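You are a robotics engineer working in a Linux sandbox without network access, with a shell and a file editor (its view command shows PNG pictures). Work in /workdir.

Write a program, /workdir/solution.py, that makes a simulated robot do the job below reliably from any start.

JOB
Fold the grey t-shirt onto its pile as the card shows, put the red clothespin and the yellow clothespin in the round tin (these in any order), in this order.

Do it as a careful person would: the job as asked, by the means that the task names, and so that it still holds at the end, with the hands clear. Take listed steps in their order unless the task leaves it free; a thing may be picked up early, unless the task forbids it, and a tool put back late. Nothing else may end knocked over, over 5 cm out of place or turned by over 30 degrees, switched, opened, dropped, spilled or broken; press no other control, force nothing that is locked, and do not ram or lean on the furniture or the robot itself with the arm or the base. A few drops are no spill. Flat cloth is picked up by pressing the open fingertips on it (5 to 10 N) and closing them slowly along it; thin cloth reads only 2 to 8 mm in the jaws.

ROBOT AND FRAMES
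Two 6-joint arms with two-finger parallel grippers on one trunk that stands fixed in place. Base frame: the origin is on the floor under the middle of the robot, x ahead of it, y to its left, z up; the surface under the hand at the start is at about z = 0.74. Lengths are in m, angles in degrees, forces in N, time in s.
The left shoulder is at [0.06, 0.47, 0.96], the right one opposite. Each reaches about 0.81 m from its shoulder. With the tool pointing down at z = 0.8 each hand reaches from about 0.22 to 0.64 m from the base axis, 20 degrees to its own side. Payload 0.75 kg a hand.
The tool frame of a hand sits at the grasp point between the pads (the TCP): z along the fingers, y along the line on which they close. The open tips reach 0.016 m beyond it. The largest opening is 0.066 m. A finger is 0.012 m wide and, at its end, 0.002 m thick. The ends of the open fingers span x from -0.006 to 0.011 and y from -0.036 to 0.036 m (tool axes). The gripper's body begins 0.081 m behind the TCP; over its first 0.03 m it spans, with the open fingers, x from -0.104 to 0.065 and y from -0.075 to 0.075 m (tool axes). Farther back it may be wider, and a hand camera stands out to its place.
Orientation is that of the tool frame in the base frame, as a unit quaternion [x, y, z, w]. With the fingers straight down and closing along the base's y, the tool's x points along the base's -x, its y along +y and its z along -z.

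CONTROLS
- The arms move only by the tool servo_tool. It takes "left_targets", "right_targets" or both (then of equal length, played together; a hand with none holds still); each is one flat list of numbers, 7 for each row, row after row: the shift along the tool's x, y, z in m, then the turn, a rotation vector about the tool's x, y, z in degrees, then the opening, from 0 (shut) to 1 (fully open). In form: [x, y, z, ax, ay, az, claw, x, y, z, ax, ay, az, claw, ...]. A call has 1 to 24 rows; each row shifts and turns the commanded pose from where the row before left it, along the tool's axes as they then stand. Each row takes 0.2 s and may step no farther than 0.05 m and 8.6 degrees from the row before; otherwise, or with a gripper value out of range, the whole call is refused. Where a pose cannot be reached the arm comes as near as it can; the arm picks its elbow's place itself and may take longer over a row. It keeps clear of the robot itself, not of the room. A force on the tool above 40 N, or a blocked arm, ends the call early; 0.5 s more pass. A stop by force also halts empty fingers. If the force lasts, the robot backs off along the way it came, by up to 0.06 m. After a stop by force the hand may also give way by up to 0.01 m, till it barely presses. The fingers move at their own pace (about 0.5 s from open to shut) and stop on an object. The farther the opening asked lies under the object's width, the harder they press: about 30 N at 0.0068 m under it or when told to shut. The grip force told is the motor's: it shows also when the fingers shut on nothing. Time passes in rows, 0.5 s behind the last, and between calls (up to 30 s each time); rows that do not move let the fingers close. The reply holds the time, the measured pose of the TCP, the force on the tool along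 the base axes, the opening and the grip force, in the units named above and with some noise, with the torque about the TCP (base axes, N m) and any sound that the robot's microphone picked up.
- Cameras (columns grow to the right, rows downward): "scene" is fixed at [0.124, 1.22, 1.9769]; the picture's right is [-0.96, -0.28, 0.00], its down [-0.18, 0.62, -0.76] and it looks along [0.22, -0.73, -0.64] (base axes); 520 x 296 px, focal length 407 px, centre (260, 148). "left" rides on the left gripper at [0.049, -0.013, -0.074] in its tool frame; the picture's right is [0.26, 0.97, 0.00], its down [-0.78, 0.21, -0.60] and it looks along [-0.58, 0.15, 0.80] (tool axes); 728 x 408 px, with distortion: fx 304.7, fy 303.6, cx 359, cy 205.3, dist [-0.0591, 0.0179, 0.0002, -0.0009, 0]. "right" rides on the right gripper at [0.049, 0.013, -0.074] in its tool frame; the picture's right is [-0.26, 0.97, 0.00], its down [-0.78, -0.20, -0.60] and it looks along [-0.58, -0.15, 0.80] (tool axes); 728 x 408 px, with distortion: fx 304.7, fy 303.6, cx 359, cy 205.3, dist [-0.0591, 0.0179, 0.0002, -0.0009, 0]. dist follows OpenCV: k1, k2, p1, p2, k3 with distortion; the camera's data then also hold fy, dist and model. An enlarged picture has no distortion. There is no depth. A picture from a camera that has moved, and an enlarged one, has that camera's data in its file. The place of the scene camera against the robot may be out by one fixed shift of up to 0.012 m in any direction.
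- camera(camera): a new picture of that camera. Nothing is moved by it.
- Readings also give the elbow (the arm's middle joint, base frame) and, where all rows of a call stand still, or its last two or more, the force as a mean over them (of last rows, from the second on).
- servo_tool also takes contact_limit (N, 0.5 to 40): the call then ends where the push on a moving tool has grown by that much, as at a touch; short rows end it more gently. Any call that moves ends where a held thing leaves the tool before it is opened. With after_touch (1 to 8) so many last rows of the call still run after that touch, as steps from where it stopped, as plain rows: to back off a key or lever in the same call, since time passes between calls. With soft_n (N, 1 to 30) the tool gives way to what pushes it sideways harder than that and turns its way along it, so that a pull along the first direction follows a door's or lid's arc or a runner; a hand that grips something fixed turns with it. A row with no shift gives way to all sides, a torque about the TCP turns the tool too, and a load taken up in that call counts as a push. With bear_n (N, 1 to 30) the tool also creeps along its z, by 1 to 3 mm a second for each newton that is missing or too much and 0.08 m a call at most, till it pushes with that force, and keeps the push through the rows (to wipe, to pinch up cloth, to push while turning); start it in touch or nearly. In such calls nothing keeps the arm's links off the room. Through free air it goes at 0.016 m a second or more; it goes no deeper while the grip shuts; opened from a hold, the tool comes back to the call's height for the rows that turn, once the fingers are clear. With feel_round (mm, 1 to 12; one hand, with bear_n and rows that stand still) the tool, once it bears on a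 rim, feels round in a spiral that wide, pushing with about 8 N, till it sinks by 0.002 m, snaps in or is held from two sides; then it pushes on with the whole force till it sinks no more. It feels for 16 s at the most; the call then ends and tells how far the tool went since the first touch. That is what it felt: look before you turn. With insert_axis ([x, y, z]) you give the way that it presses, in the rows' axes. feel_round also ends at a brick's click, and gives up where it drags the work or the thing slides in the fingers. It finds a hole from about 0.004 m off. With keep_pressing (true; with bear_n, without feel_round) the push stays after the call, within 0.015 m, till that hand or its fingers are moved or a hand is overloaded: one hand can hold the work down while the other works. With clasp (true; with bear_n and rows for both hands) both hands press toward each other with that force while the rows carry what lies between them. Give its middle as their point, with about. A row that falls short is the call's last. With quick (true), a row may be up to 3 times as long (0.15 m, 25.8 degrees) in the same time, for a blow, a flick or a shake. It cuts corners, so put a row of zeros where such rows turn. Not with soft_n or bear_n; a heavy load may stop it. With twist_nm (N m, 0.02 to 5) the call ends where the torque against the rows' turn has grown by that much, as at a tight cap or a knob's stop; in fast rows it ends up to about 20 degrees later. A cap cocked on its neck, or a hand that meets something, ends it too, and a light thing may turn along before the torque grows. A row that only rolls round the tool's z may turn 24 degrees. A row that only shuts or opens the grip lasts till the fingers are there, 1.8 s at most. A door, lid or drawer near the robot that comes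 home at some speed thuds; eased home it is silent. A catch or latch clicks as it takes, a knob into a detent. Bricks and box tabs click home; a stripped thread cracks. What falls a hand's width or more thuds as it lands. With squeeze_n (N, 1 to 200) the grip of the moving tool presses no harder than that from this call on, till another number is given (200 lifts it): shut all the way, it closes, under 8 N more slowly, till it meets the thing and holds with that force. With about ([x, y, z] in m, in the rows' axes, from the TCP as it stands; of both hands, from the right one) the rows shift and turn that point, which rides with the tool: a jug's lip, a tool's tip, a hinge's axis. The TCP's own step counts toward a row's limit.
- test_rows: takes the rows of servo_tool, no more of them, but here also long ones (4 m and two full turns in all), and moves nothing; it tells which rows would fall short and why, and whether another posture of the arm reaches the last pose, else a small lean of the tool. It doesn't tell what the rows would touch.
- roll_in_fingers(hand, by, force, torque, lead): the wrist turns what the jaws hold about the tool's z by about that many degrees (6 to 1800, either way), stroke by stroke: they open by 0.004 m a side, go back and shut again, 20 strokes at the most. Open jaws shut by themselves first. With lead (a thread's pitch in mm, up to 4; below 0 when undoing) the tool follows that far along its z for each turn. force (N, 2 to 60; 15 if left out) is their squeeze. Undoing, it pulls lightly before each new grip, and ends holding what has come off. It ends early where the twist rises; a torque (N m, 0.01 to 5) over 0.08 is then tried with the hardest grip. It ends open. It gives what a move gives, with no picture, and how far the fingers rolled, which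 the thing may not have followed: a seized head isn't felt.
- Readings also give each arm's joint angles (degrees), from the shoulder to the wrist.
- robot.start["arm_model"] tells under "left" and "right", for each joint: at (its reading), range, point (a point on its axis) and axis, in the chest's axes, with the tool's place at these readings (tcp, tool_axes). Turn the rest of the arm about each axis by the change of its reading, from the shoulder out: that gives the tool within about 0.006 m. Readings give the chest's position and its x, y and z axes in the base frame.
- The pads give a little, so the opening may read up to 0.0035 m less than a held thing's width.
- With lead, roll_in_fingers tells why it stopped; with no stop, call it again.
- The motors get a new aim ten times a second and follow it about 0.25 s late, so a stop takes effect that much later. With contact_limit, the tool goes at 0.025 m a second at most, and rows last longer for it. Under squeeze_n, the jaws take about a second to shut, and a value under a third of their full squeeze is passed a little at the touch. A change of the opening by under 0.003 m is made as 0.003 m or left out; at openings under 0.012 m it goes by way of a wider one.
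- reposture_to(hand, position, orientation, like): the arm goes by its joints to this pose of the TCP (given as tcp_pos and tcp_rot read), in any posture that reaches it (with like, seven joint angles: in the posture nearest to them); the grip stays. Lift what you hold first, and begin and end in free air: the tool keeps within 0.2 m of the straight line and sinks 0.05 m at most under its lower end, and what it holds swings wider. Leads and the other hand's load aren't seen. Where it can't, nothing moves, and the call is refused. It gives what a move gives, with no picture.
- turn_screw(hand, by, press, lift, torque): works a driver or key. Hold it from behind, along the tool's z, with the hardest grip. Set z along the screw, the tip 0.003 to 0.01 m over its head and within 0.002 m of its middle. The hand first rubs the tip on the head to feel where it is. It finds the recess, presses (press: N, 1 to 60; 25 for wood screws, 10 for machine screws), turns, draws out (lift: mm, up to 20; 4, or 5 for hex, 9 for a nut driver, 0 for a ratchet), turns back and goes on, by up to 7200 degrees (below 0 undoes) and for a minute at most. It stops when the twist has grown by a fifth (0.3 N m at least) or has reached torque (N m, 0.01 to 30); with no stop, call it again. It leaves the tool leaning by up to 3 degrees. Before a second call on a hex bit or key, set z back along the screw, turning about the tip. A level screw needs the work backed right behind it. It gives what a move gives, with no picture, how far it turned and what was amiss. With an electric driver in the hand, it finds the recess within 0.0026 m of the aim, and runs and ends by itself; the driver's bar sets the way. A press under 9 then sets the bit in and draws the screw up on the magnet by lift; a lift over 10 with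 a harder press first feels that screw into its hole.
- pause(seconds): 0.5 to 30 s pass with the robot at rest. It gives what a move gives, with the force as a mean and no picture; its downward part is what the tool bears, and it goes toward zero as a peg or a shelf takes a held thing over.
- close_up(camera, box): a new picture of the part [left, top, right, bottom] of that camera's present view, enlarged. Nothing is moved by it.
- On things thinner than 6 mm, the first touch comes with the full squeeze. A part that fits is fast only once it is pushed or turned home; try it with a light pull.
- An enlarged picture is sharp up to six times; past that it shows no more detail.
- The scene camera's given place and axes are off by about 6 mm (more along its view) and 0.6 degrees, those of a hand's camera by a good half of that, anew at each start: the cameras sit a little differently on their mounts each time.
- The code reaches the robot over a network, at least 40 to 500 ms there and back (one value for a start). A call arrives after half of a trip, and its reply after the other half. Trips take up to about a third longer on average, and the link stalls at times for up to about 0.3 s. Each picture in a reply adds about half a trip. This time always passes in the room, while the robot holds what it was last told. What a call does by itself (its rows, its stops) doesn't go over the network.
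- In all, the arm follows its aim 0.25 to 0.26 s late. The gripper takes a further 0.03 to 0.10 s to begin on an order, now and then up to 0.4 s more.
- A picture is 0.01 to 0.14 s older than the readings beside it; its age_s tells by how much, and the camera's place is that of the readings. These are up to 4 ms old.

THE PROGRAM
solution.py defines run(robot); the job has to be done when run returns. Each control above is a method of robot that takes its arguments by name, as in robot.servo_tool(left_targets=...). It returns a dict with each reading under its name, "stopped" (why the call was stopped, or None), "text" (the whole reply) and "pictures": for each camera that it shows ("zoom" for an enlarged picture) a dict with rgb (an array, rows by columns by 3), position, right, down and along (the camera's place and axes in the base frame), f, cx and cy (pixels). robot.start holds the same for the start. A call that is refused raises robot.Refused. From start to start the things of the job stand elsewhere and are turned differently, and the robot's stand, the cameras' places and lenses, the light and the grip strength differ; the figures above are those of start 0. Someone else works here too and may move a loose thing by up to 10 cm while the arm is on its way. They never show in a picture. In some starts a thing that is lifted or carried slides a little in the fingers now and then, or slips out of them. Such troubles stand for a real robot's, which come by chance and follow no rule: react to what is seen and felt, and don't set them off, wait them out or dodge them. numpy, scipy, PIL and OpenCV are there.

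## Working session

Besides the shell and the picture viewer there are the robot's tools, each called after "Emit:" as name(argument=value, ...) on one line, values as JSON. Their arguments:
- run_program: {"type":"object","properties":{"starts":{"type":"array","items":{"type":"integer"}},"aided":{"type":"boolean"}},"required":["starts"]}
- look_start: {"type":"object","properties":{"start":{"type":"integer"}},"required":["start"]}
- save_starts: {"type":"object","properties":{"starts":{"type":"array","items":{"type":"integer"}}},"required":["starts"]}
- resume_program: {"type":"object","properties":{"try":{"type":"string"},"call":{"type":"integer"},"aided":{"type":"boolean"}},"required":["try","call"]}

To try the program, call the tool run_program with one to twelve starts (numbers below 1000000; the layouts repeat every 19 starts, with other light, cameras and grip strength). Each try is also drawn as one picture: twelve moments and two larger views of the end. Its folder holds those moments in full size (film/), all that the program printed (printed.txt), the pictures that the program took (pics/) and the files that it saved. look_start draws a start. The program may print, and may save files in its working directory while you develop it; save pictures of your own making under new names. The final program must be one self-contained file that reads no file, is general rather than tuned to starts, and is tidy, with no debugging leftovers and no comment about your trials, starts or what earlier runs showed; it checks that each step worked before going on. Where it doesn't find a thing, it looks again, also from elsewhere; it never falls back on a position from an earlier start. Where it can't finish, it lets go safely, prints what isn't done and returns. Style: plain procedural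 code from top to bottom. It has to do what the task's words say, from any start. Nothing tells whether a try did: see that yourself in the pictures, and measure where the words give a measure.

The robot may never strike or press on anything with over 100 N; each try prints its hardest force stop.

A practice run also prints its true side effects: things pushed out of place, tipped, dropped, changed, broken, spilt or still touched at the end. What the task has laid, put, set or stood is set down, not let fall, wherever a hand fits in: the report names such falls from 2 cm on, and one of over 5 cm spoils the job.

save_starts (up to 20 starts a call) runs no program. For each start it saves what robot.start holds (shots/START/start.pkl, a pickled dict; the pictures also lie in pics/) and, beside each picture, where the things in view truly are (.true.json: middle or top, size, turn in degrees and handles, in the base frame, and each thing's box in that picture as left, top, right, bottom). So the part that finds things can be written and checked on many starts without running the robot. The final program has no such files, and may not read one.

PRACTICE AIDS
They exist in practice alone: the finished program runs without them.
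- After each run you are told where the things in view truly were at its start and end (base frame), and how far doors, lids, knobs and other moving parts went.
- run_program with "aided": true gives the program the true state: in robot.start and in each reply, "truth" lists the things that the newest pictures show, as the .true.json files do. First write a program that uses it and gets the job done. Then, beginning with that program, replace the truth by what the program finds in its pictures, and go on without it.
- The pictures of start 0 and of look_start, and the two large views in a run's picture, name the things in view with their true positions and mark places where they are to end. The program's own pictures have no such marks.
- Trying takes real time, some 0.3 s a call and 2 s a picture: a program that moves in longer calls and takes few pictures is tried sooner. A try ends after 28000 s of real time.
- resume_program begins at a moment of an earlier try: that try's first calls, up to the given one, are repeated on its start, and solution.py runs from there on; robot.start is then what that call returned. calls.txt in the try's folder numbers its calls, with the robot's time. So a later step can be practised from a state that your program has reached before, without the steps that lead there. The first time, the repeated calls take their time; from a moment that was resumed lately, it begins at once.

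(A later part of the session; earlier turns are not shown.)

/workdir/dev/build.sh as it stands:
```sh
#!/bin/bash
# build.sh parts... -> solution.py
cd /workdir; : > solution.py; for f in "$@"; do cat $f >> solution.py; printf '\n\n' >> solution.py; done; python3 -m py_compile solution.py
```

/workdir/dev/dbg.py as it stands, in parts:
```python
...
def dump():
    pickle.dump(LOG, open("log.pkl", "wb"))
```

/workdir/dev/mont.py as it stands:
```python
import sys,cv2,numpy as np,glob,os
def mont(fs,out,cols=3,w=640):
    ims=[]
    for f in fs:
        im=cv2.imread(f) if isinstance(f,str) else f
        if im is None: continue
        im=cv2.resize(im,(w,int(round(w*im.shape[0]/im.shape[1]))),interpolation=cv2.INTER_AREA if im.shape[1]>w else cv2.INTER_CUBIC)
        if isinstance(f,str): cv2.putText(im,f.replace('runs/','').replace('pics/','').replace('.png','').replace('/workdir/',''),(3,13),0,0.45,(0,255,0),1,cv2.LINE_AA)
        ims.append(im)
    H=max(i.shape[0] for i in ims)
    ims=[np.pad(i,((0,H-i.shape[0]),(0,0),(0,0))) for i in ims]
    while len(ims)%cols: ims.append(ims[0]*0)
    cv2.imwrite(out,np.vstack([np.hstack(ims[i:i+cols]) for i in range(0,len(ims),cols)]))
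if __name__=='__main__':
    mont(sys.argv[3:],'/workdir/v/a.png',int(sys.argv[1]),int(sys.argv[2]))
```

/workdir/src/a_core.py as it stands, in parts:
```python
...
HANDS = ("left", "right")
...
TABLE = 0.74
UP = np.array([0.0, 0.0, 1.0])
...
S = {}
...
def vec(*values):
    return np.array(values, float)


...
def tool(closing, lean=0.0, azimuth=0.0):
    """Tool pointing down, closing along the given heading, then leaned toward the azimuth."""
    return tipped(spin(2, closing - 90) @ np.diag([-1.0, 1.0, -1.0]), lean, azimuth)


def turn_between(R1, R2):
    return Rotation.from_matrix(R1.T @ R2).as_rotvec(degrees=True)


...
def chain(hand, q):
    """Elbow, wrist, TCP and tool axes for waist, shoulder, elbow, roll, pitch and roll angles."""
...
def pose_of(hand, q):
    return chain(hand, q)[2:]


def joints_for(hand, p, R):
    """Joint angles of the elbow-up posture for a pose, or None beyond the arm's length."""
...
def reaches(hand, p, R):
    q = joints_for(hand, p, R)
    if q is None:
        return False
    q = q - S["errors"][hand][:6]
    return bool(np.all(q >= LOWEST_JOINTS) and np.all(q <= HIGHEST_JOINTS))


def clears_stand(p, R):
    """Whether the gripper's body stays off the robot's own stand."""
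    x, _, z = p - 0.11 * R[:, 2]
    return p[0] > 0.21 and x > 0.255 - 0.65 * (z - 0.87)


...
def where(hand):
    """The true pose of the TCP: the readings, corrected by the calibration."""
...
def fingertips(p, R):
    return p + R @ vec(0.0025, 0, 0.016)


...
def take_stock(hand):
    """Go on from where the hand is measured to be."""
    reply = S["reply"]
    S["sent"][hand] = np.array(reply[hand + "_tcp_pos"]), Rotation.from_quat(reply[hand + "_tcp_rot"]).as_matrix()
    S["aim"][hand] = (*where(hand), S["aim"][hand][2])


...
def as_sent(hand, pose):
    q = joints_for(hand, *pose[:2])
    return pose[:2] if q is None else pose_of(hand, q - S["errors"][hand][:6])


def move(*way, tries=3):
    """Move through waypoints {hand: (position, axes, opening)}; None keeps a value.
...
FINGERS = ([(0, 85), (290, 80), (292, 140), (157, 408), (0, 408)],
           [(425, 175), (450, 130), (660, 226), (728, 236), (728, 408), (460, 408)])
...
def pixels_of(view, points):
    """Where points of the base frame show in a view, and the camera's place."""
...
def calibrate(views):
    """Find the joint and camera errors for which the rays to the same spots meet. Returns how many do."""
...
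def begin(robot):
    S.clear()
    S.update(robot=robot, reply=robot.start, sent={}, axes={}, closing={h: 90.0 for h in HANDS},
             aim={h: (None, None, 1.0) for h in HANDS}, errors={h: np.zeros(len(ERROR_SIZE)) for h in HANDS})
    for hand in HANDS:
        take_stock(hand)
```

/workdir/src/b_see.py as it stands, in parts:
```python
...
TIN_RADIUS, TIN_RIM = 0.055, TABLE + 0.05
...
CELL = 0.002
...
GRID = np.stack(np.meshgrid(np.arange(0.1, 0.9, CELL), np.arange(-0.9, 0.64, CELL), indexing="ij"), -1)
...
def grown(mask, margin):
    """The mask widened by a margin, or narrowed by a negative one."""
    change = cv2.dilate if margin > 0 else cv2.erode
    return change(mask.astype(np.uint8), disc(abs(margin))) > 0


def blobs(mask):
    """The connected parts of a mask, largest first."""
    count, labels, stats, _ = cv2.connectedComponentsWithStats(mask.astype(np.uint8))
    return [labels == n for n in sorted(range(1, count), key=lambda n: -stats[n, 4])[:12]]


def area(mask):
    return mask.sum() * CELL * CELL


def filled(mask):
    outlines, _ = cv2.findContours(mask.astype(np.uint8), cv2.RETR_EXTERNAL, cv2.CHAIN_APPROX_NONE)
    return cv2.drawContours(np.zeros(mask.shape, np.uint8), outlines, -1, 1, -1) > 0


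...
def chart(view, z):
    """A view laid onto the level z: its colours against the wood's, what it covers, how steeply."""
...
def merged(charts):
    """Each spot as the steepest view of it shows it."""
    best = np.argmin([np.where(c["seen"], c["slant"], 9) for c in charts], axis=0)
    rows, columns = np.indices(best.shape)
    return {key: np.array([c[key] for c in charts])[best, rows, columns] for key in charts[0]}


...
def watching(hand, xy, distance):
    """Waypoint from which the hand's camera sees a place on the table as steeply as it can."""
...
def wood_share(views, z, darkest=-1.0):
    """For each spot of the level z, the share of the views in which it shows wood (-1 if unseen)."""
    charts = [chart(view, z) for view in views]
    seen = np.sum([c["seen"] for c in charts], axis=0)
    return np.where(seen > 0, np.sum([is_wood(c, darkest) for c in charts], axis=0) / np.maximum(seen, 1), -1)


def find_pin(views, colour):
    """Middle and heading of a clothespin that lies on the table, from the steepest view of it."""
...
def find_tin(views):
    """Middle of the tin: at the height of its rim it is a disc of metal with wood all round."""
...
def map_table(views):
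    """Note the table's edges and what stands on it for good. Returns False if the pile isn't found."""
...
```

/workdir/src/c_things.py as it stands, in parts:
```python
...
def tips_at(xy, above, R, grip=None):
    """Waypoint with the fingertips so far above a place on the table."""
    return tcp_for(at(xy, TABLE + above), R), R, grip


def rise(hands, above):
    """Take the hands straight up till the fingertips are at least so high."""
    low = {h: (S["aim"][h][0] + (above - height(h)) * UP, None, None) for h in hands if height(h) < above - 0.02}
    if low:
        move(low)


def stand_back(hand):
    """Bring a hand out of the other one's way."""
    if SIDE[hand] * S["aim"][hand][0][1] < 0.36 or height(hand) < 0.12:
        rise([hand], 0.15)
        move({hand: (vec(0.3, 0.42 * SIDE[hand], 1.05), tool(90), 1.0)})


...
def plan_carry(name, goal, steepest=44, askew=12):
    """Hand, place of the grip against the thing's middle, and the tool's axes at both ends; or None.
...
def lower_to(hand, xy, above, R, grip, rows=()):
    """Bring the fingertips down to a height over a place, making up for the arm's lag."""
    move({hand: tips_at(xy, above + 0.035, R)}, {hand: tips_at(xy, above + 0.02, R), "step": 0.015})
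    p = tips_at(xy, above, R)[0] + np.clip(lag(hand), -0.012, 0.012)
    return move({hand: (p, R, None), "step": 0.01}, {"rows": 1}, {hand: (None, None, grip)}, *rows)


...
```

View /workdir/runs/027_start42/film.png

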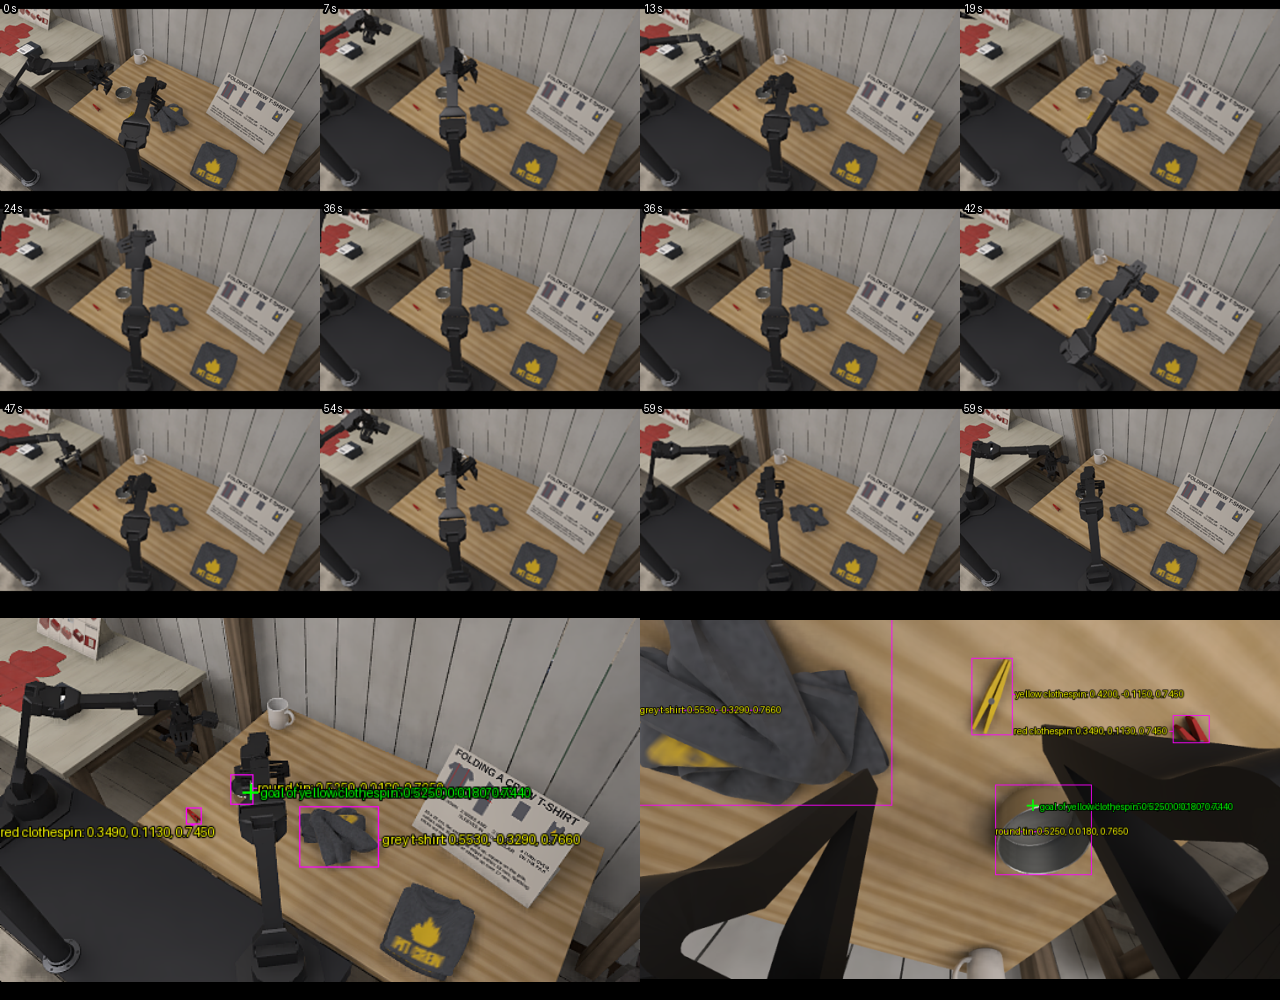

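View /workdir/runs/027_start52/film.png

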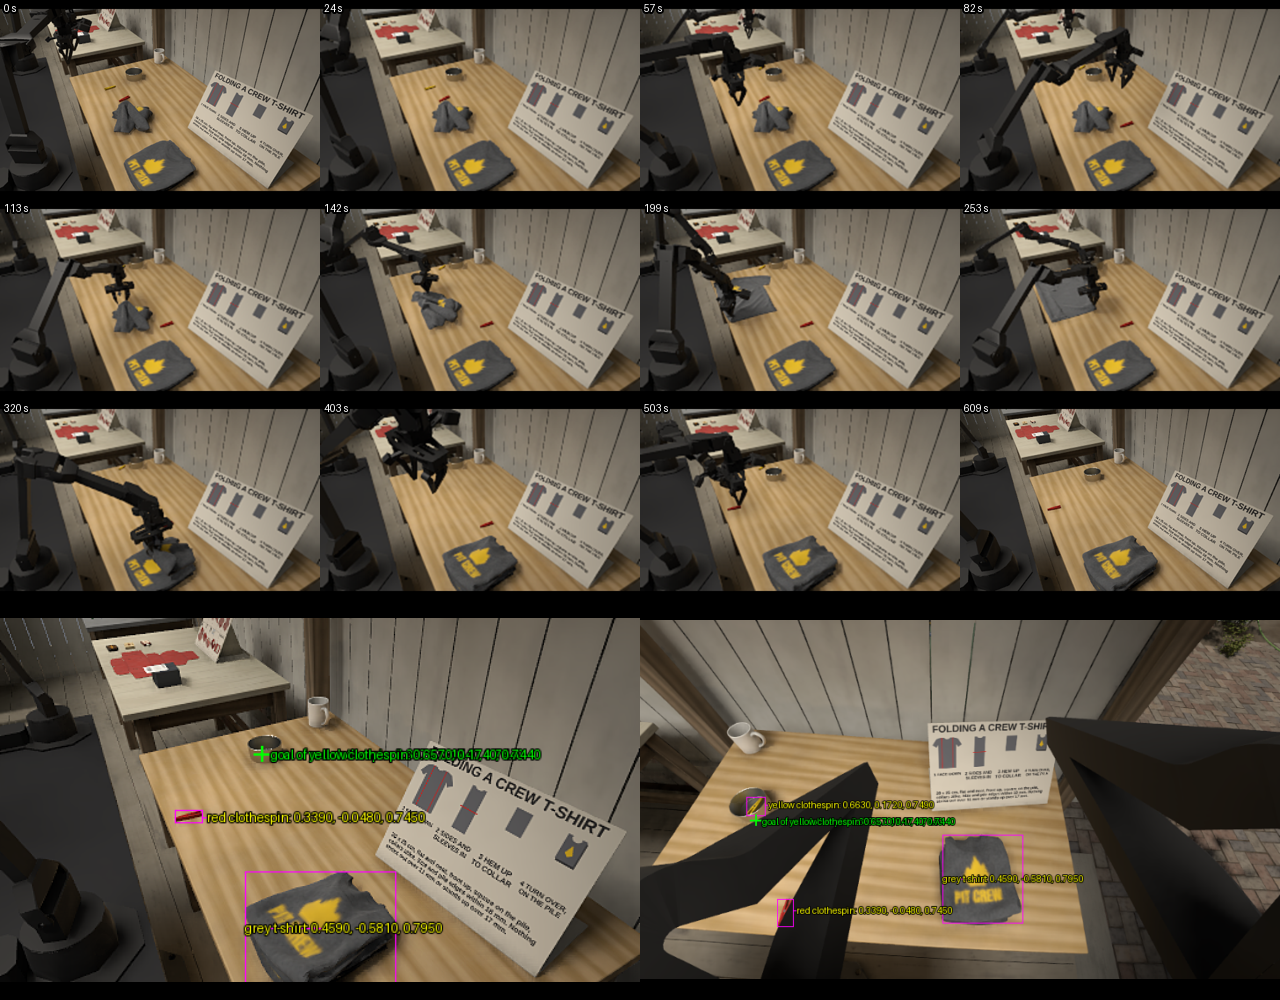

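```bash
cd /workdir && cat > dev/replay.py <<'E'
# rebuild views from the pics/ of a run of the clean file
import json,glob,os,pickle,sys,numpy as np,cv2
exec(''.join(open(f).read()+'\n\n' for f in sorted(glob.glob('/workdir/src/[a-g]_*.py'))))
MOUNT={'left':(vec(0.049,-0.013,-0.074),np.array([[0.26,0.97,0],[-0.78,0.21,-0.6],[-0.58,0.15,0.8]]).T),
       'right':(vec(0.049,0.013,-0.074),np.array([[-0.26,0.97,0],[-0.78,-0.2,-0.6],[-0.58,-0.15,0.8]]).T)}
def ortho(M):
    u,_,v=np.linalg.svd(M); return u@v
def load(run,n,hand=None):
    f=glob.glob(f'/workdir/runs/{run}/pics/{n:03d}_*.png')[0]; kind=f.split('_')[-1][:-4]
    p=json.load(open(f[:-3]+'json')); p['rgb']=cv2.imread(f)[...,::-1].copy()
    hand=hand or (kind if kind!='zoom' else 'right')
    A=ortho(np.array([p['right'],p['down'],p['along']]).T); R=A@ortho(MOUNT[hand][1]).T
    t=np.array(p['position'])-R@MOUNT[hand][0]
    clear=np.ones(p['rgb'].shape[:2],np.uint8)
    if kind=='zoom': p.update(fy=p['f'],dist=[0]*5)
    else:
        clear[:]=0; clear[3:-3,3:-3]=1; cv2.fillPoly(clear,[np.array(x) for x in FINGERS],0)
        if hand=='right': clear=clear[:,::-1].copy()
    return dict(hand=hand,picture=p,joints=joints_for(hand,t,R),clear=clear,other=(vec(0,0,5),np.eye(3)),tool=(t,R),n=n,kind=kind)
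def numbers(run): return sorted(int(os.path.basename(f)[:3]) for f in glob.glob(f'/workdir/runs/{run}/pics/*.png') if not os.path.basename(f).startswith('000'))
def pair(views):
    for a,b in zip(views[::2],views[1::2]):
        for x,y in((a,b),(b,a)): x['other']=pose_of(y['hand'],y['joints']+S['errors'][y['hand']][:6])
def fresh():
    S.clear(); q=vec(0,0,90,0,80,0)
    S.update(sent={h:pose_of(h,q) for h in HANDS},aim={h:(None,None,1) for h in HANDS},errors={h:np.zeros(12) for h in HANDS})
def surveyed(run):
    fresh(); views=[load(run,n) for n in numbers(run)[:20]]
    cache=f'/workdir/runs/{run}/errors.pkl'
    if os.path.exists(cache): S['errors']=pickle.load(open(cache,'rb'))
    else:
        S['inl']=calibrate(views); pickle.dump(S['errors'],open(cache,'wb'))
    pair(views); return views
def show(ims,name='a'):
    ims=[(np.dstack([i]*3)*255 if i.ndim==2 else i).clip(0,255).astype(np.uint8)[::-1,::-1,::-1] for i in ims]
    if len(ims)%2: ims.append(ims[0]*0)
    cv2.imwrite(f'/workdir/v/{name}.png',np.vstack([np.hstack(ims[i:i+2]) for i in range(0,len(ims),2)]))
E
cat > /tmp/p.py <<'E'
exec(open('/workdir/dev/replay.py').read())
views=surveyed('027_start42'); print(S.get('inl'),S['errors'])
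print(map_table(views),S['near'],S['left'],S['right'])
share = wood_share(views, TABLE + 0.03)
c = merged([chart(view, TABLE + 0.035) for view in views])
solid = (((share >= 0) & (share < 0.35) & (c["light"] < -0.2)) | grown(c["yellow"], 0.004)) & S["table"]
s2 = filled(grown(grown(solid, 0.004), -0.004))
show([c['rgb'],S['table'].astype(float),share.clip(0,1),solid.astype(float),s2.astype(float),(wood_share(views,TABLE)>0.85).astype(float)])
for core in blobs(grown(s2, -0.04)):
    blob = grown(core, 0.056) & s2
    _, size, angle = cv2.minAreaRect(GRID[blob].astype(np.float32))
    print(GRID[blob].mean(0),area(blob),size,area(blob)/size[0]/size[1],area(blob&c['yellow']))
E
python /tmp/p.py
```

```text
2134 {'left': array([-9.41777399e-01, -5.88530979e-02,  3.20869062e-01,  1.02413286e+00,
       -4.82149027e-01, -4.29626079e+00,  7.87895087e-02,  2.94945561e-02,
       -1.83377340e-02, -8.78752302e-04, -1.07413486e-03, -6.34727779e-04]), 'right': array([-1.58747938e+00,  5.54697930e-01, -1.08094678e+00,  2.86798851e+00,
        4.04934558e+00, -4.38929148e-01,  8.48878707e-02,  7.03954344e-02,
        5.02063157e-02, -2.55596197e-04, -2.71499479e-04,  7.73392285e-04])}
False 0.6154000000000004 0.242000000000001 -0.14449999999999935
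```

View /workdir/v/a.png

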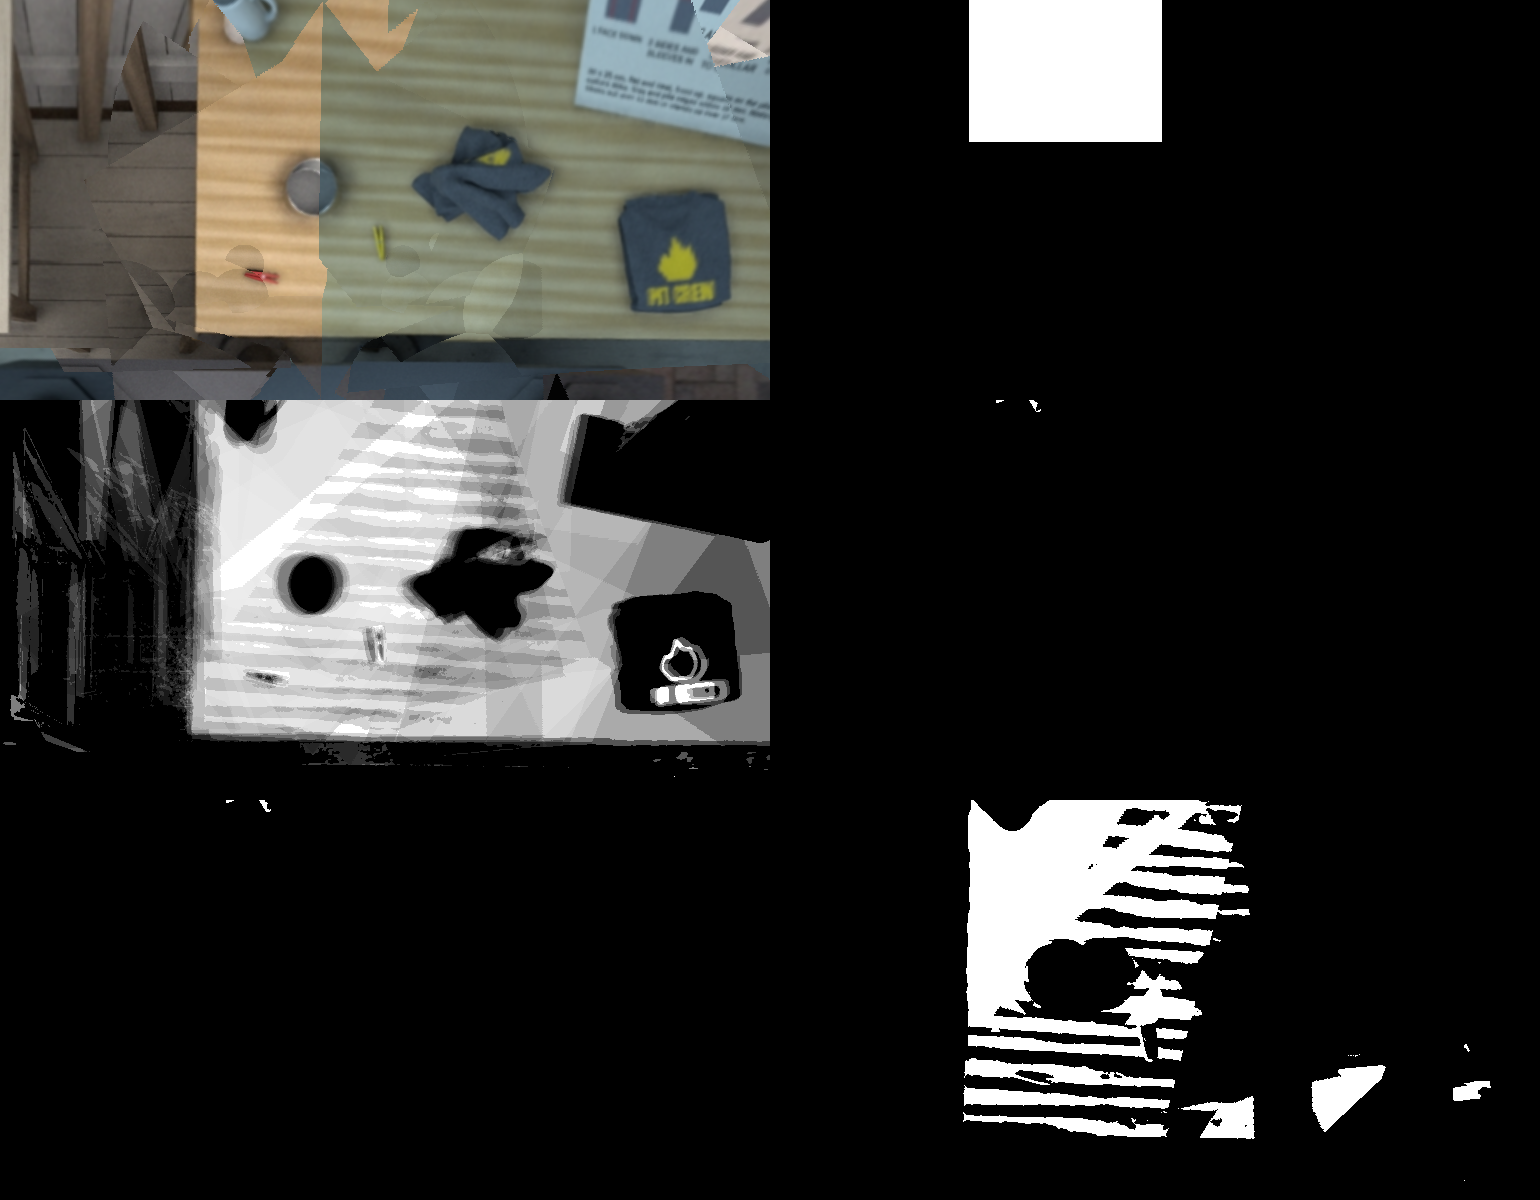

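```bash
cd /workdir && cat > /tmp/q.py <<'E'
exec(open('/workdir/dev/replay.py').read())
seen={}
for d in sorted(glob.glob('/workdir/runs/*_start*')):
    k=int(d.split('start')[-1]); r=os.path.basename(d)
    if len(glob.glob(d+'/pics/0[0-2]*_*t.png'))>=18 and r>'005': seen[k]=r
for k,r in sorted(seen.items()):
    fresh(); out=[]
    ns=[n for n in numbers(r)[:20]]
    vs=[load(r,n) for n in ns if not glob.glob(f'/workdir/runs/{r}/pics/{n:03d}_zoom.png') and not glob.glob(f'/workdir/runs/{r}/pics/{n:03d}_scene.png')]
    for h in HANDS:
        px=[];per=[]
        for v in vs:
            if v['hand']!=h or v['joints'] is None: continue
            pts=np.dstack([GRID,np.full(GRID.shape[:2],TABLE)])[90:290:4,200:550:4]
            p,_=pixels_of(v,pts); ok=cv2.remap(v['clear'],p,None,cv2.INTER_NEAREST)>0
            c=cv2.remap(v['picture']['rgb'],p,None,cv2.INTER_NEAREST)[ok]
            px.append(c)
            if len(c)>300: per.append(np.median(c,0))
        m=np.median(np.vstack(px),0); per=np.array(per)
        out.append('%s rb %.2f gb %.2f (per view g %d-%d rb %.2f-%.2f)'%(m.astype(int),m[0]/m[2],m[1]/m[2],per[:,1].min(),per[:,1].max(),(per[:,0]/per[:,2]).min(),(per[:,0]/per[:,2]).max()))
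    print(k,*out)
E
python /tmp/q.py
```

```text
0 [159 124  80] rb 1.99 gb 1.55 (per view g 112-149 rb 1.92-2.05) [166 137  91] rb 1.82 gb 1.51 (per view g 122-154 rb 1.74-1.96)
1 [145 123  87] rb 1.67 gb 1.41 (per view g 115-127 rb 1.62-1.69) [172 144 101] rb 1.70 gb 1.43 (per view g 131-155 rb 1.68-1.77)
2 [161 143 104] rb 1.55 gb 1.38 (per view g 116-154 rb 1.52-1.56) [149 127  93] rb 1.60 gb 1.37 (per view g 114-148 rb 1.58-1.65)
3 [201 169 125] rb 1.61 gb 1.35 (per view g 151-192 rb 1.58-1.64) [175 153 118] rb 1.48 gb 1.30 (per view g 131-174 rb 1.46-1.54)
4 [167 140  99] rb 1.69 gb 1.41 (per view g 122-153 rb 1.63-1.71) [159 127  90] rb 1.77 gb 1.41 (per view g 105-148 rb 1.76-1.83)
5 [180 145  96] rb 1.88 gb 1.51 (per view g 138-159 rb 1.84-1.91) [159 125  83] rb 1.92 gb 1.51 (per view g 110-134 rb 1.89-1.99)
6 [170 139 101] rb 1.68 gb 1.38 (per view g 114-151 rb 1.54-1.73) [162 124  85] rb 1.91 gb 1.46 (per view g 108-141 rb 1.82-2.00)
7 [168 131  86] rb 1.95 gb 1.52 (per view g 106-142 rb 1.88-1.99) [164 134  91] rb 1.80 gb 1.47 (per view g 114-156 rb 1.77-1.82)
8 [179 140  93] rb 1.92 gb 1.51 (per view g 129-151 rb 1.84-1.98) [180 142  95] rb 1.89 gb 1.49 (per view g 131-149 rb 1.89-1.94)
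9 [157 133  97] rb 1.62 gb 1.37 (per view g 119-147 rb 1.59-1.65) [155 135  98] rb 1.58 gb 1.38 (per view g 117-149 rb 1.58-1.64)
10 [166 144 106] rb 1.57 gb 1.36 (per view g 124-155 rb 1.52-1.59) [173 144 100] rb 1.73 gb 1.44 (per view g 130-161 rb 1.70-1.80)
11 [198 164 114] rb 1.74 gb 1.44 (per view g 136-181 rb 1.70-1.79) [189 154 107] rb 1.77 gb 1.44 (per view g 136-173 rb 1.74-1.81)
12 [151 129  89] rb 1.70 gb 1.45 (per view g 122-137 rb 1.67-1.75) [199 157 104] rb 1.91 gb 1.51 (per view g 143-170 rb 1.88-1.96)
13 [183 150 106] rb 1.73 gb 1.42 (per view g 134-167 rb 1.70-1.75) [192 154 110] rb 1.75 gb 1.40 (per view g 132-167 rb 1.73-1.80)
14 [199 166 114] rb 1.75 gb 1.46 (per view g 145-178 rb 1.70-1.78) [178 147 101] rb 1.76 gb 1.46 (per view g 136-159 rb 1.75-1.80)
15 [199 162 116] rb 1.72 gb 1.40 (per view g 141-171 rb 1.46-1.76) [188 161 115] rb 1.63 gb 1.40 (per view g 142-175 rb 1.60-1.68)
16 [173 144  99] rb 1.75 gb 1.45 (per view g 119-156 rb 1.58-1.78) [173 146 101] rb 1.71 gb 1.45 (per view g 120-158 rb 1.63-1.78)
17 [155 129  92] rb 1.68 gb 1.40 (per view g 109-141 rb 1.67-1.73) [155 128  92] rb 1.68 gb 1.39 (per view g 106-135 rb 1.64-1.73)
18 [160 131  96] rb 1.67 gb 1.36 (per view g 120-145 rb 1.59-1.70) [184 157 112] rb 1.64 gb 1.40 (per view g 130-174 rb 1.59-1.67)
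19 [189 143  98] rb 1.93 gb 1.46 (per view g 130-152 rb 1.88-1.97) [171 140  99] rb 1.73 gb 1.41 (per view g 126-151 rb 1.68-1.88)
20 [165 143 104] rb 1.59 gb 1.38 (per view g 122-160 rb 1.56-1.62) [170 142 103] rb 1.65 gb 1.38 (per view g 122-161 rb 1.64-1.72)
21 [198 160 115] rb 1.72 gb 1.39 (per view g 149-167 rb 1.69-1.76) [171 138  95] rb 1.80 gb 1.45 (per view g 124-157 rb 1.78-1.86)
22 [177 156 118] rb 1.50 gb 1.32 (per view g 145-171 rb 1.46-1.54) [181 162 124] rb 1.46 gb 1.31 (per view g 145-182 rb 1.43-1.50)
23 [163 139 103] rb 1.58 gb 1.35 (per view g 106-155 rb 1.54-1.63) [185 156 114] rb 1.62 gb 1.37 (per view g 131-162 rb 1.59-1.65)
24 [161 137  98] rb 1.64 gb 1.40 (per view g 128-147 rb 1.58-1.68) [167 142 100] rb 1.67 gb 1.42 (per view g 126-151 rb 1.65-1.74)
25 [163 135  98] rb 1.66 gb 1.38 (per view g 117-150 rb 1.53-1.70) [154 128  91] rb 1.69 gb 1.41 (per view g 111-146 rb 1.63-1.84)
26 [168 136  94] rb 1.79 gb 1.45 (per view g 117-148 rb 1.76-1.83) [179 151 104] rb 1.72 gb 1.45 (per view g 138-162 rb 1.71-1.77)
27 [197 170 122] rb 1.61 gb 1.39 (per view g 153-179 rb 1.58-1.66) [245 188 126] rb 1.94 gb 1.49 (per view g 179-200 rb 1.86-1.98)
28 [179 145 101] rb 1.77 gb 1.44 (per view g 132-156 rb 1.73-1.81) [172 145 103] rb 1.67 gb 1.41 (per view g 121-157 rb 1.66-1.71)
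29 [216 181 129] rb 1.67 gb 1.40 (per view g 160-203 rb 1.68-1.73) [208 171 119] rb 1.75 gb 1.44 (per view g 159-190 rb 1.74-1.80)
30 [188 168 127] rb 1.48 gb 1.32 (per view g 155-178 rb 1.44-1.52) [193 187 147] rb 1.31 gb 1.27 (per view g 167-197 rb 1.30-1.35)
31 [161 135  94] rb 1.71 gb 1.44 (per view g 124-143 rb 1.68-1.75) [218 176 122] rb 1.79 gb 1.44 (per view g 158-196 rb 1.78-1.85)
32 [185 156 109] rb 1.70 gb 1.43 (per view g 138-169 rb 1.62-1.75) [157 134  94] rb 1.67 gb 1.43 (per view g 122-150 rb 1.66-1.72)
33 [180 157 112] rb 1.61 gb 1.40 (per view g 146-168 rb 1.57-1.62) [175 152 108] rb 1.62 gb 1.41 (per view g 133-174 rb 1.60-1.66)
34 [187 152 101] rb 1.85 gb 1.50 (per view g 135-164 rb 1.83-1.88) [189 149  98] rb 1.93 gb 1.52 (per view g 137-155 rb 1.87-1.98)
35 [179 150 104] rb 1.72 gb 1.44 (per view g 89-170 rb 1.04-1.76) [181 148 101] rb 1.79 gb 1.47 (per view g 115-161 rb 1.70-1.86)
36 [190 168 122] rb 1.56 gb 1.38 (per view g 148-188 rb 1.54-1.62) [167 139  97] rb 1.72 gb 1.43 (per view g 123-151 rb 1.70-1.80)
37 [167 134  87] rb 1.92 gb 1.54 (per view g 123-144 rb 1.92-1.97) [170 137  89] rb 1.91 gb 1.54 (per view g 124-147 rb 1.82-1.99)
38 [161 129  84] rb 1.92 gb 1.54 (per view g 105-136 rb 1.83-1.95) [160 127  83] rb 1.93 gb 1.53 (per view g 115-134 rb 1.84-2.14)
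39 [161 133  94] rb 1.71 gb 1.41 (per view g 115-149 rb 1.68-1.76) [148 125  88] rb 1.68 gb 1.42 (per view g 107-135 rb 1.65-1.73)
40 [180 145 101] rb 1.78 gb 1.44 (per view g 132-158 rb 1.77-1.81) [159 137  99] rb 1.61 gb 1.38 (per view g 116-153 rb 1.57-1.63)
42 [171 142 104] rb 1.64 gb 1.37 (per view g 125-151 rb 1.62-1.67) [128 132 107] rb 1.20 gb 1.23 (per view g 100-145 rb 1.19-1.22)
43 [163 137  95] rb 1.72 gb 1.44 (per view g 129-148 rb 1.69-1.76) [146 119  84] rb 1.74 gb 1.42 (per view g 111-133 rb 1.72-1.77)
44 [155 128  93] rb 1.67 gb 1.38 (per view g 103-141 rb 1.57-1.75) [161 138  97] rb 1.66 gb 1.42 (per view g 118-154 rb 1.60-1.81)
45 [186 147  99] rb 1.88 gb 1.48 (per view g 121-155 rb 1.85-1.92) [188 151 103] rb 1.83 gb 1.47 (per view g 136-165 rb 1.81-1.88)
46 [186 153 102] rb 1.82 gb 1.50 (per view g 138-165 rb 1.42-1.87) [184 160 111] rb 1.66 gb 1.44 (per view g 149-173 rb 1.63-1.69)
47 [197 173 133] rb 1.48 gb 1.30 (per view g 157-183 rb 1.46-1.51) [180 156 118] rb 1.53 gb 1.32 (per view g 144-171 rb 1.48-1.55)
48 [165 132  90] rb 1.83 gb 1.47 (per view g 114-142 rb 1.80-1.86) [144 115  77] rb 1.87 gb 1.49 (per view g 105-125 rb 1.82-1.93)
49 [194 161 109] rb 1.78 gb 1.48 (per view g 146-171 rb 1.73-1.80) [207 167 111] rb 1.86 gb 1.50 (per view g 152-190 rb 1.85-1.90)
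51 [175 142  94] rb 1.86 gb 1.51 (per view g 114-152 rb 1.82-1.88) [165 134  89] rb 1.85 gb 1.51 (per view g 119-147 rb 1.85-1.92)
52 [185 154 107] rb 1.73 gb 1.44 (per view g 146-173 rb 1.72-1.78) [192 160 111] rb 1.73 gb 1.44 (per view g 152-177 rb 1.72-1.76)
53 [161 129  89] rb 1.81 gb 1.45 (per view g 116-142 rb 1.71-1.86) [152 125  85] rb 1.79 gb 1.47 (per view g 106-137 rb 1.74-1.81)
54 [172 136  92] rb 1.87 gb 1.48 (per view g 110-153 rb 1.70-1.91) [191 156 107] rb 1.79 gb 1.46 (per view g 131-174 rb 1.72-1.86)
55 [162 143 105] rb 1.54 gb 1.36 (per view g 122-153 rb 1.50-1.58) [237 191 134] rb 1.77 gb 1.43 (per view g 175-202 rb 1.74-1.81)
56 [159 137 101] rb 1.57 gb 1.36 (per view g 119-170 rb 1.05-1.63) [163 145 107] rb 1.52 gb 1.36 (per view g 129-162 rb 1.47-1.56)
```

```bash
cd /workdir && ls runs/027_start52/pics/*.png | tail -42 | xargs -n1 basename | tr '\n' ' '; python dev/mont.py 5 364 $(ls runs/027_start52/pics/*.png | tail -40 | head -30)
```

```text
225_zoom.png 227_zoom.png 229_zoom.png 234_zoom.png 236_zoom.png 238_zoom.png 240_left.png 249_left.png 252_right.png 254_right.png 263_right.png 266_left.png 268_left.png 270_left.png 279_right.png 282_left.png 284_left.png 292_right.png 295_left.png 297_left.png 306_right.png 309_left.png 311_left.png 318_left.png 320_left.png 322_left.png 331_left.png 333_left.png 335_left.png 336_right.png 339_left.png 340_right.png 342_left.png 343_right.png 345_left.png 346_right.png 348_left.png 349_right.png 351_left.png 352_right.png 354_left.png 355_right.png 
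```

View /workdir/v/a.png

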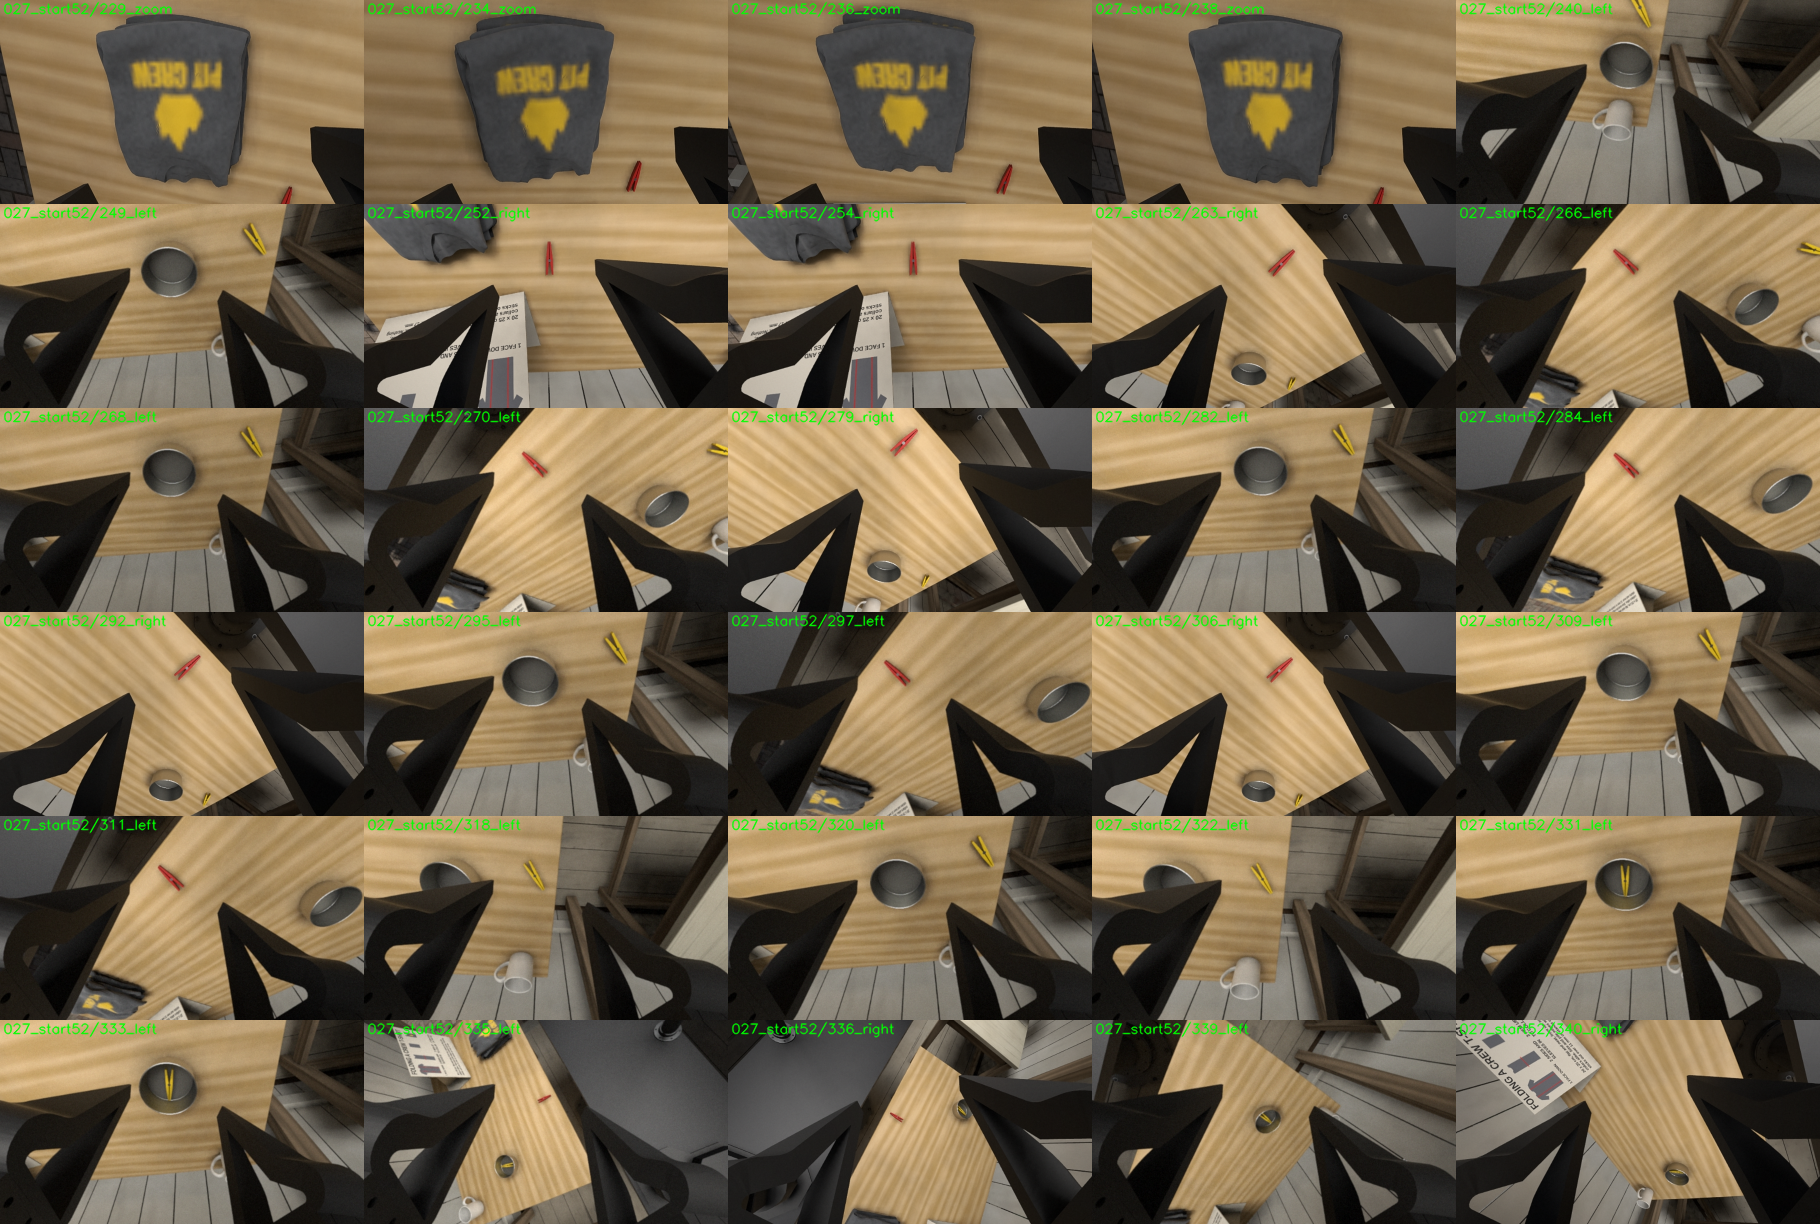

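```bash
cd /workdir && cat > /tmp/r.py <<'E'
exec(open('/workdir/dev/replay.py').read())
run='027_start52'
views=surveyed(run); map_table(views)
S['things']={}
def tin_score(views):
    share = wood_share(views, TIN_RIM, darkest=-0.55)
    metal, wood = (share >= 0) & (share < 0.4), np.where(share < 0, 0.5, share > 0.4)
    steps = np.arange(-36, 37) * CELL
    radius = np.hypot(*np.meshgrid(steps, steps))
    def mean_over(image, inner, outer):
        ring = ((radius >= inner) & (radius <= outer)).astype(np.float32)
        return cv2.filter2D(image.astype(np.float32), -1, ring / ring.sum())
    a=[mean_over(metal, 0, 0.04) , mean_over(metal, 0.04, TIN_RADIUS - 0.002), mean_over(wood, TIN_RADIUS + 0.002, 0.07)]
    score=sum(a)* (S["table"] & ~S["tall"] & ~S["pile"]["mask"]); i=np.unravel_index(score.argmax(),score.shape)
    return GRID[i].round(3),round(float(score.max()),2),[round(float(x[i]),2) for x in a]
for n in (240,249,268,282,295,309,320,331,333): print(n,tin_score([load(run,n)]))
print(tin_score([load(run,n) for n in (335,336)]))
for n,t in ((270,268),(284,282),(297,295),(311,309)):
    S['things']['red']=find_pin([load(run,n)],'red'); tin=find_tin([load(run,t)])
    h,off,R0,R1=plan_carry('red',tin,steepest=28)
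    p=tips_at(S['things']['red'][0],0.003,R0)[0]
    print(n,S['things']['red'],tin,h,'z',R0[:,2].round(2),'x',R0[:,0].round(2),'q',joints_for(h,p,R0).round(), (joints_for(h,p,R0)-S['errors'][h][:6]).round(), [x.round(3) for x in chain(h,joints_for(h,p,R0))[:3]])
print(S['errors'],S['near'])
E
python /tmp/r.py
```

```text
240 (array([0.744, 0.326]), 2.86, [1.0, 0.99, 0.87])
249 (array([0.662, 0.168]), 2.87, [1.0, 0.97, 0.89])
268 (array([0.662, 0.168]), 2.88, [1.0, 0.99, 0.89])
282 (array([0.662, 0.168]), 2.86, [1.0, 0.98, 0.88])
295 (array([0.664, 0.168]), 2.78, [1.0, 0.92, 0.86])
309 (array([0.662, 0.17 ]), 2.82, [1.0, 0.95, 0.87])
320 (array([0.662, 0.168]), 2.88, [1.0, 0.99, 0.89])
331 (array([0.652, 0.174]), 2.48, [0.86, 0.75, 0.87])
333 (array([0.654, 0.172]), 2.49, [0.85, 0.76, 0.88])
(array([0.648, 0.172]), 2.52, [0.79, 0.74, 0.99])
270 (array([ 3.50025837e-01, -2.31649221e-04]), 0.4580715566150443) [0.66133333 0.16866667] left z [ 0.41  0.   -0.91] x [0.91 0.01 0.41] q [-67.  49.  76.  30.  49.  94.] [-68.  50.  75.  32.  48.  98.] [array([0.164, 0.225, 1.111]), array([ 0.26 , -0.001,  0.939]), array([ 0.341, -0.   ,  0.757])]
284 (array([ 0.33263082, -0.05171954]), -4.47279853612869) [0.662 0.169] left z [ 0.4   0.05 -0.91] x [0.91 0.12 0.41] q [-71.  60.  54.  26.  64.  90.] [-72.  60.  53.  29.  62.  94.] [array([0.154, 0.196, 1.06 ]), array([ 0.243, -0.064,  0.939]), array([ 0.324, -0.053,  0.757])]
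297 (array([ 0.33272693, -0.05173823]), -4.177946243650879) [0.665 0.168] left z [ 0.39 -0.11 -0.91] x [ 0.88 -0.25  0.41] q [-69.  52.  69.  27.  47. 110.] [-70.  53.  68.  29.  45. 114.] [array([0.156, 0.213, 1.096]), array([ 0.246, -0.027,  0.939]), array([ 0.324, -0.049,  0.757])]
311 (array([ 0.33266456, -0.05147603]), -4.285811327637089) [0.662 0.17 ] left z [ 0.4   0.05 -0.91] x [0.91 0.12 0.41] q [-71.  60.  54.  26.  64.  90.] [-72.  60.  53.  29.  62.  94.] [array([0.154, 0.196, 1.059]), array([ 0.243, -0.064,  0.939]), array([ 0.324, -0.053,  0.757])]
{'left': array([ 7.21825131e-01, -6.18267242e-01,  5.55764763e-01, -2.33748097e+00,
        1.50642753e+00, -3.54167994e+00, -3.12880989e-01,  1.12241205e-01,
        6.76780017e-03,  2.16065964e-03, -2.10651580e-03, -6.25302485e-03]), 'right': array([ 3.61736572e-01,  3.49667941e-01, -1.00411070e+00, -6.13398857e-01,
        3.56383054e+00,  1.16634145e+00,  3.02183606e-01, -7.72505209e-02,
       -2.81606187e-02, -8.93905449e-04,  1.70733288e-03,  3.74487970e-03])} 0.27000000000000013
```

```bash
cd /workdir && cat > dev/t28.py <<'E'
def run(robot):
    begin(robot)
    S["errors"] = {'left': vec(0.72,-0.62,0.556,-2.34,1.51,-3.54,0,0,0,0,0,0), 'right': vec(0.36,0.35,-1.0,-0.61,3.56,1.17,0,0,0,0,0,0)}
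    for h in HANDS: take_stock(h)
    global call
    _c = call
    def call(name, **a):
        r = _c(name, **a)
        if name == "servo_tool": print("  call", len(next(iter(a.values())))//7, "rows", r["stopped"], "|", r["text"].split("\n")[0][:300], np.round(fingertips(*where("left")),3), r["left_force"])
        return r
    S["things"] = {"red": (vec(0.333,-0.052), -4.4)}
    stand_back("right")
    plan = plan_carry("red", vec(0.662,0.169), steepest=28)
    hand, offset, first, last = plan
    start = S["things"]["red"][0]
    move({hand: watching(hand, start, 0.36)})
    move({hand: tips_at(start, 0.13, first, 0.7)})
    print(lower_to(hand, start, 0.003, first, 0.0)); print(S["reply"]["text"])
    rise(HANDS, 0.15)
    move({"left": (vec(0.38,0.05,0.92), first, 0.7)})
    call = _c
    p0, R0 = S["sent"]["left"]
    for lean in (0, 12, 24, 36):
      for az in (0, -40, 180):
        if lean == 0 and az == -40 or az == 180 and lean > 12: continue
        for y in (0.1, 0.0, -0.07):
            line = []
            for x in (0.27, 0.30, 0.33, 0.36, 0.39):
                R = tool(az + 90, lean, az) if az != 180 else tool(-90, lean, 0)
                p = tips_at((x, y), 0.003, R)[0]
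                if not reaches("left", p, R): line.append("--"); continue
                p, R2 = as_sent("left", (p, R))
                turn = turn_between(R0, R2)
                rows = [*(R0.T @ (p + 0.1*UP - p0)), *turn, 0.7, *(R2.T @ (-0.1*UP)), 0,0,0,0.7]
                t = robot.test_rows(left_targets=[float(v) for v in rows])["text"]
                seen = S.setdefault("texts", {})
                key = re.sub(r"[\d.]+", "#", t)[:160]
                if key not in seen: seen[key] = len(seen); print("TEXT", seen[key], t[:400])
                line.append(f"{seen[key]}{'c' if clears_stand(*tips_at((x, y), 0.003, R)[:2]) else ' '}")
            print("lean", lean, "az", az, "y", y, line)
E
dev/build.sh src/[a-f]_*.py dev/t28.py
```

```text
(no output)
```

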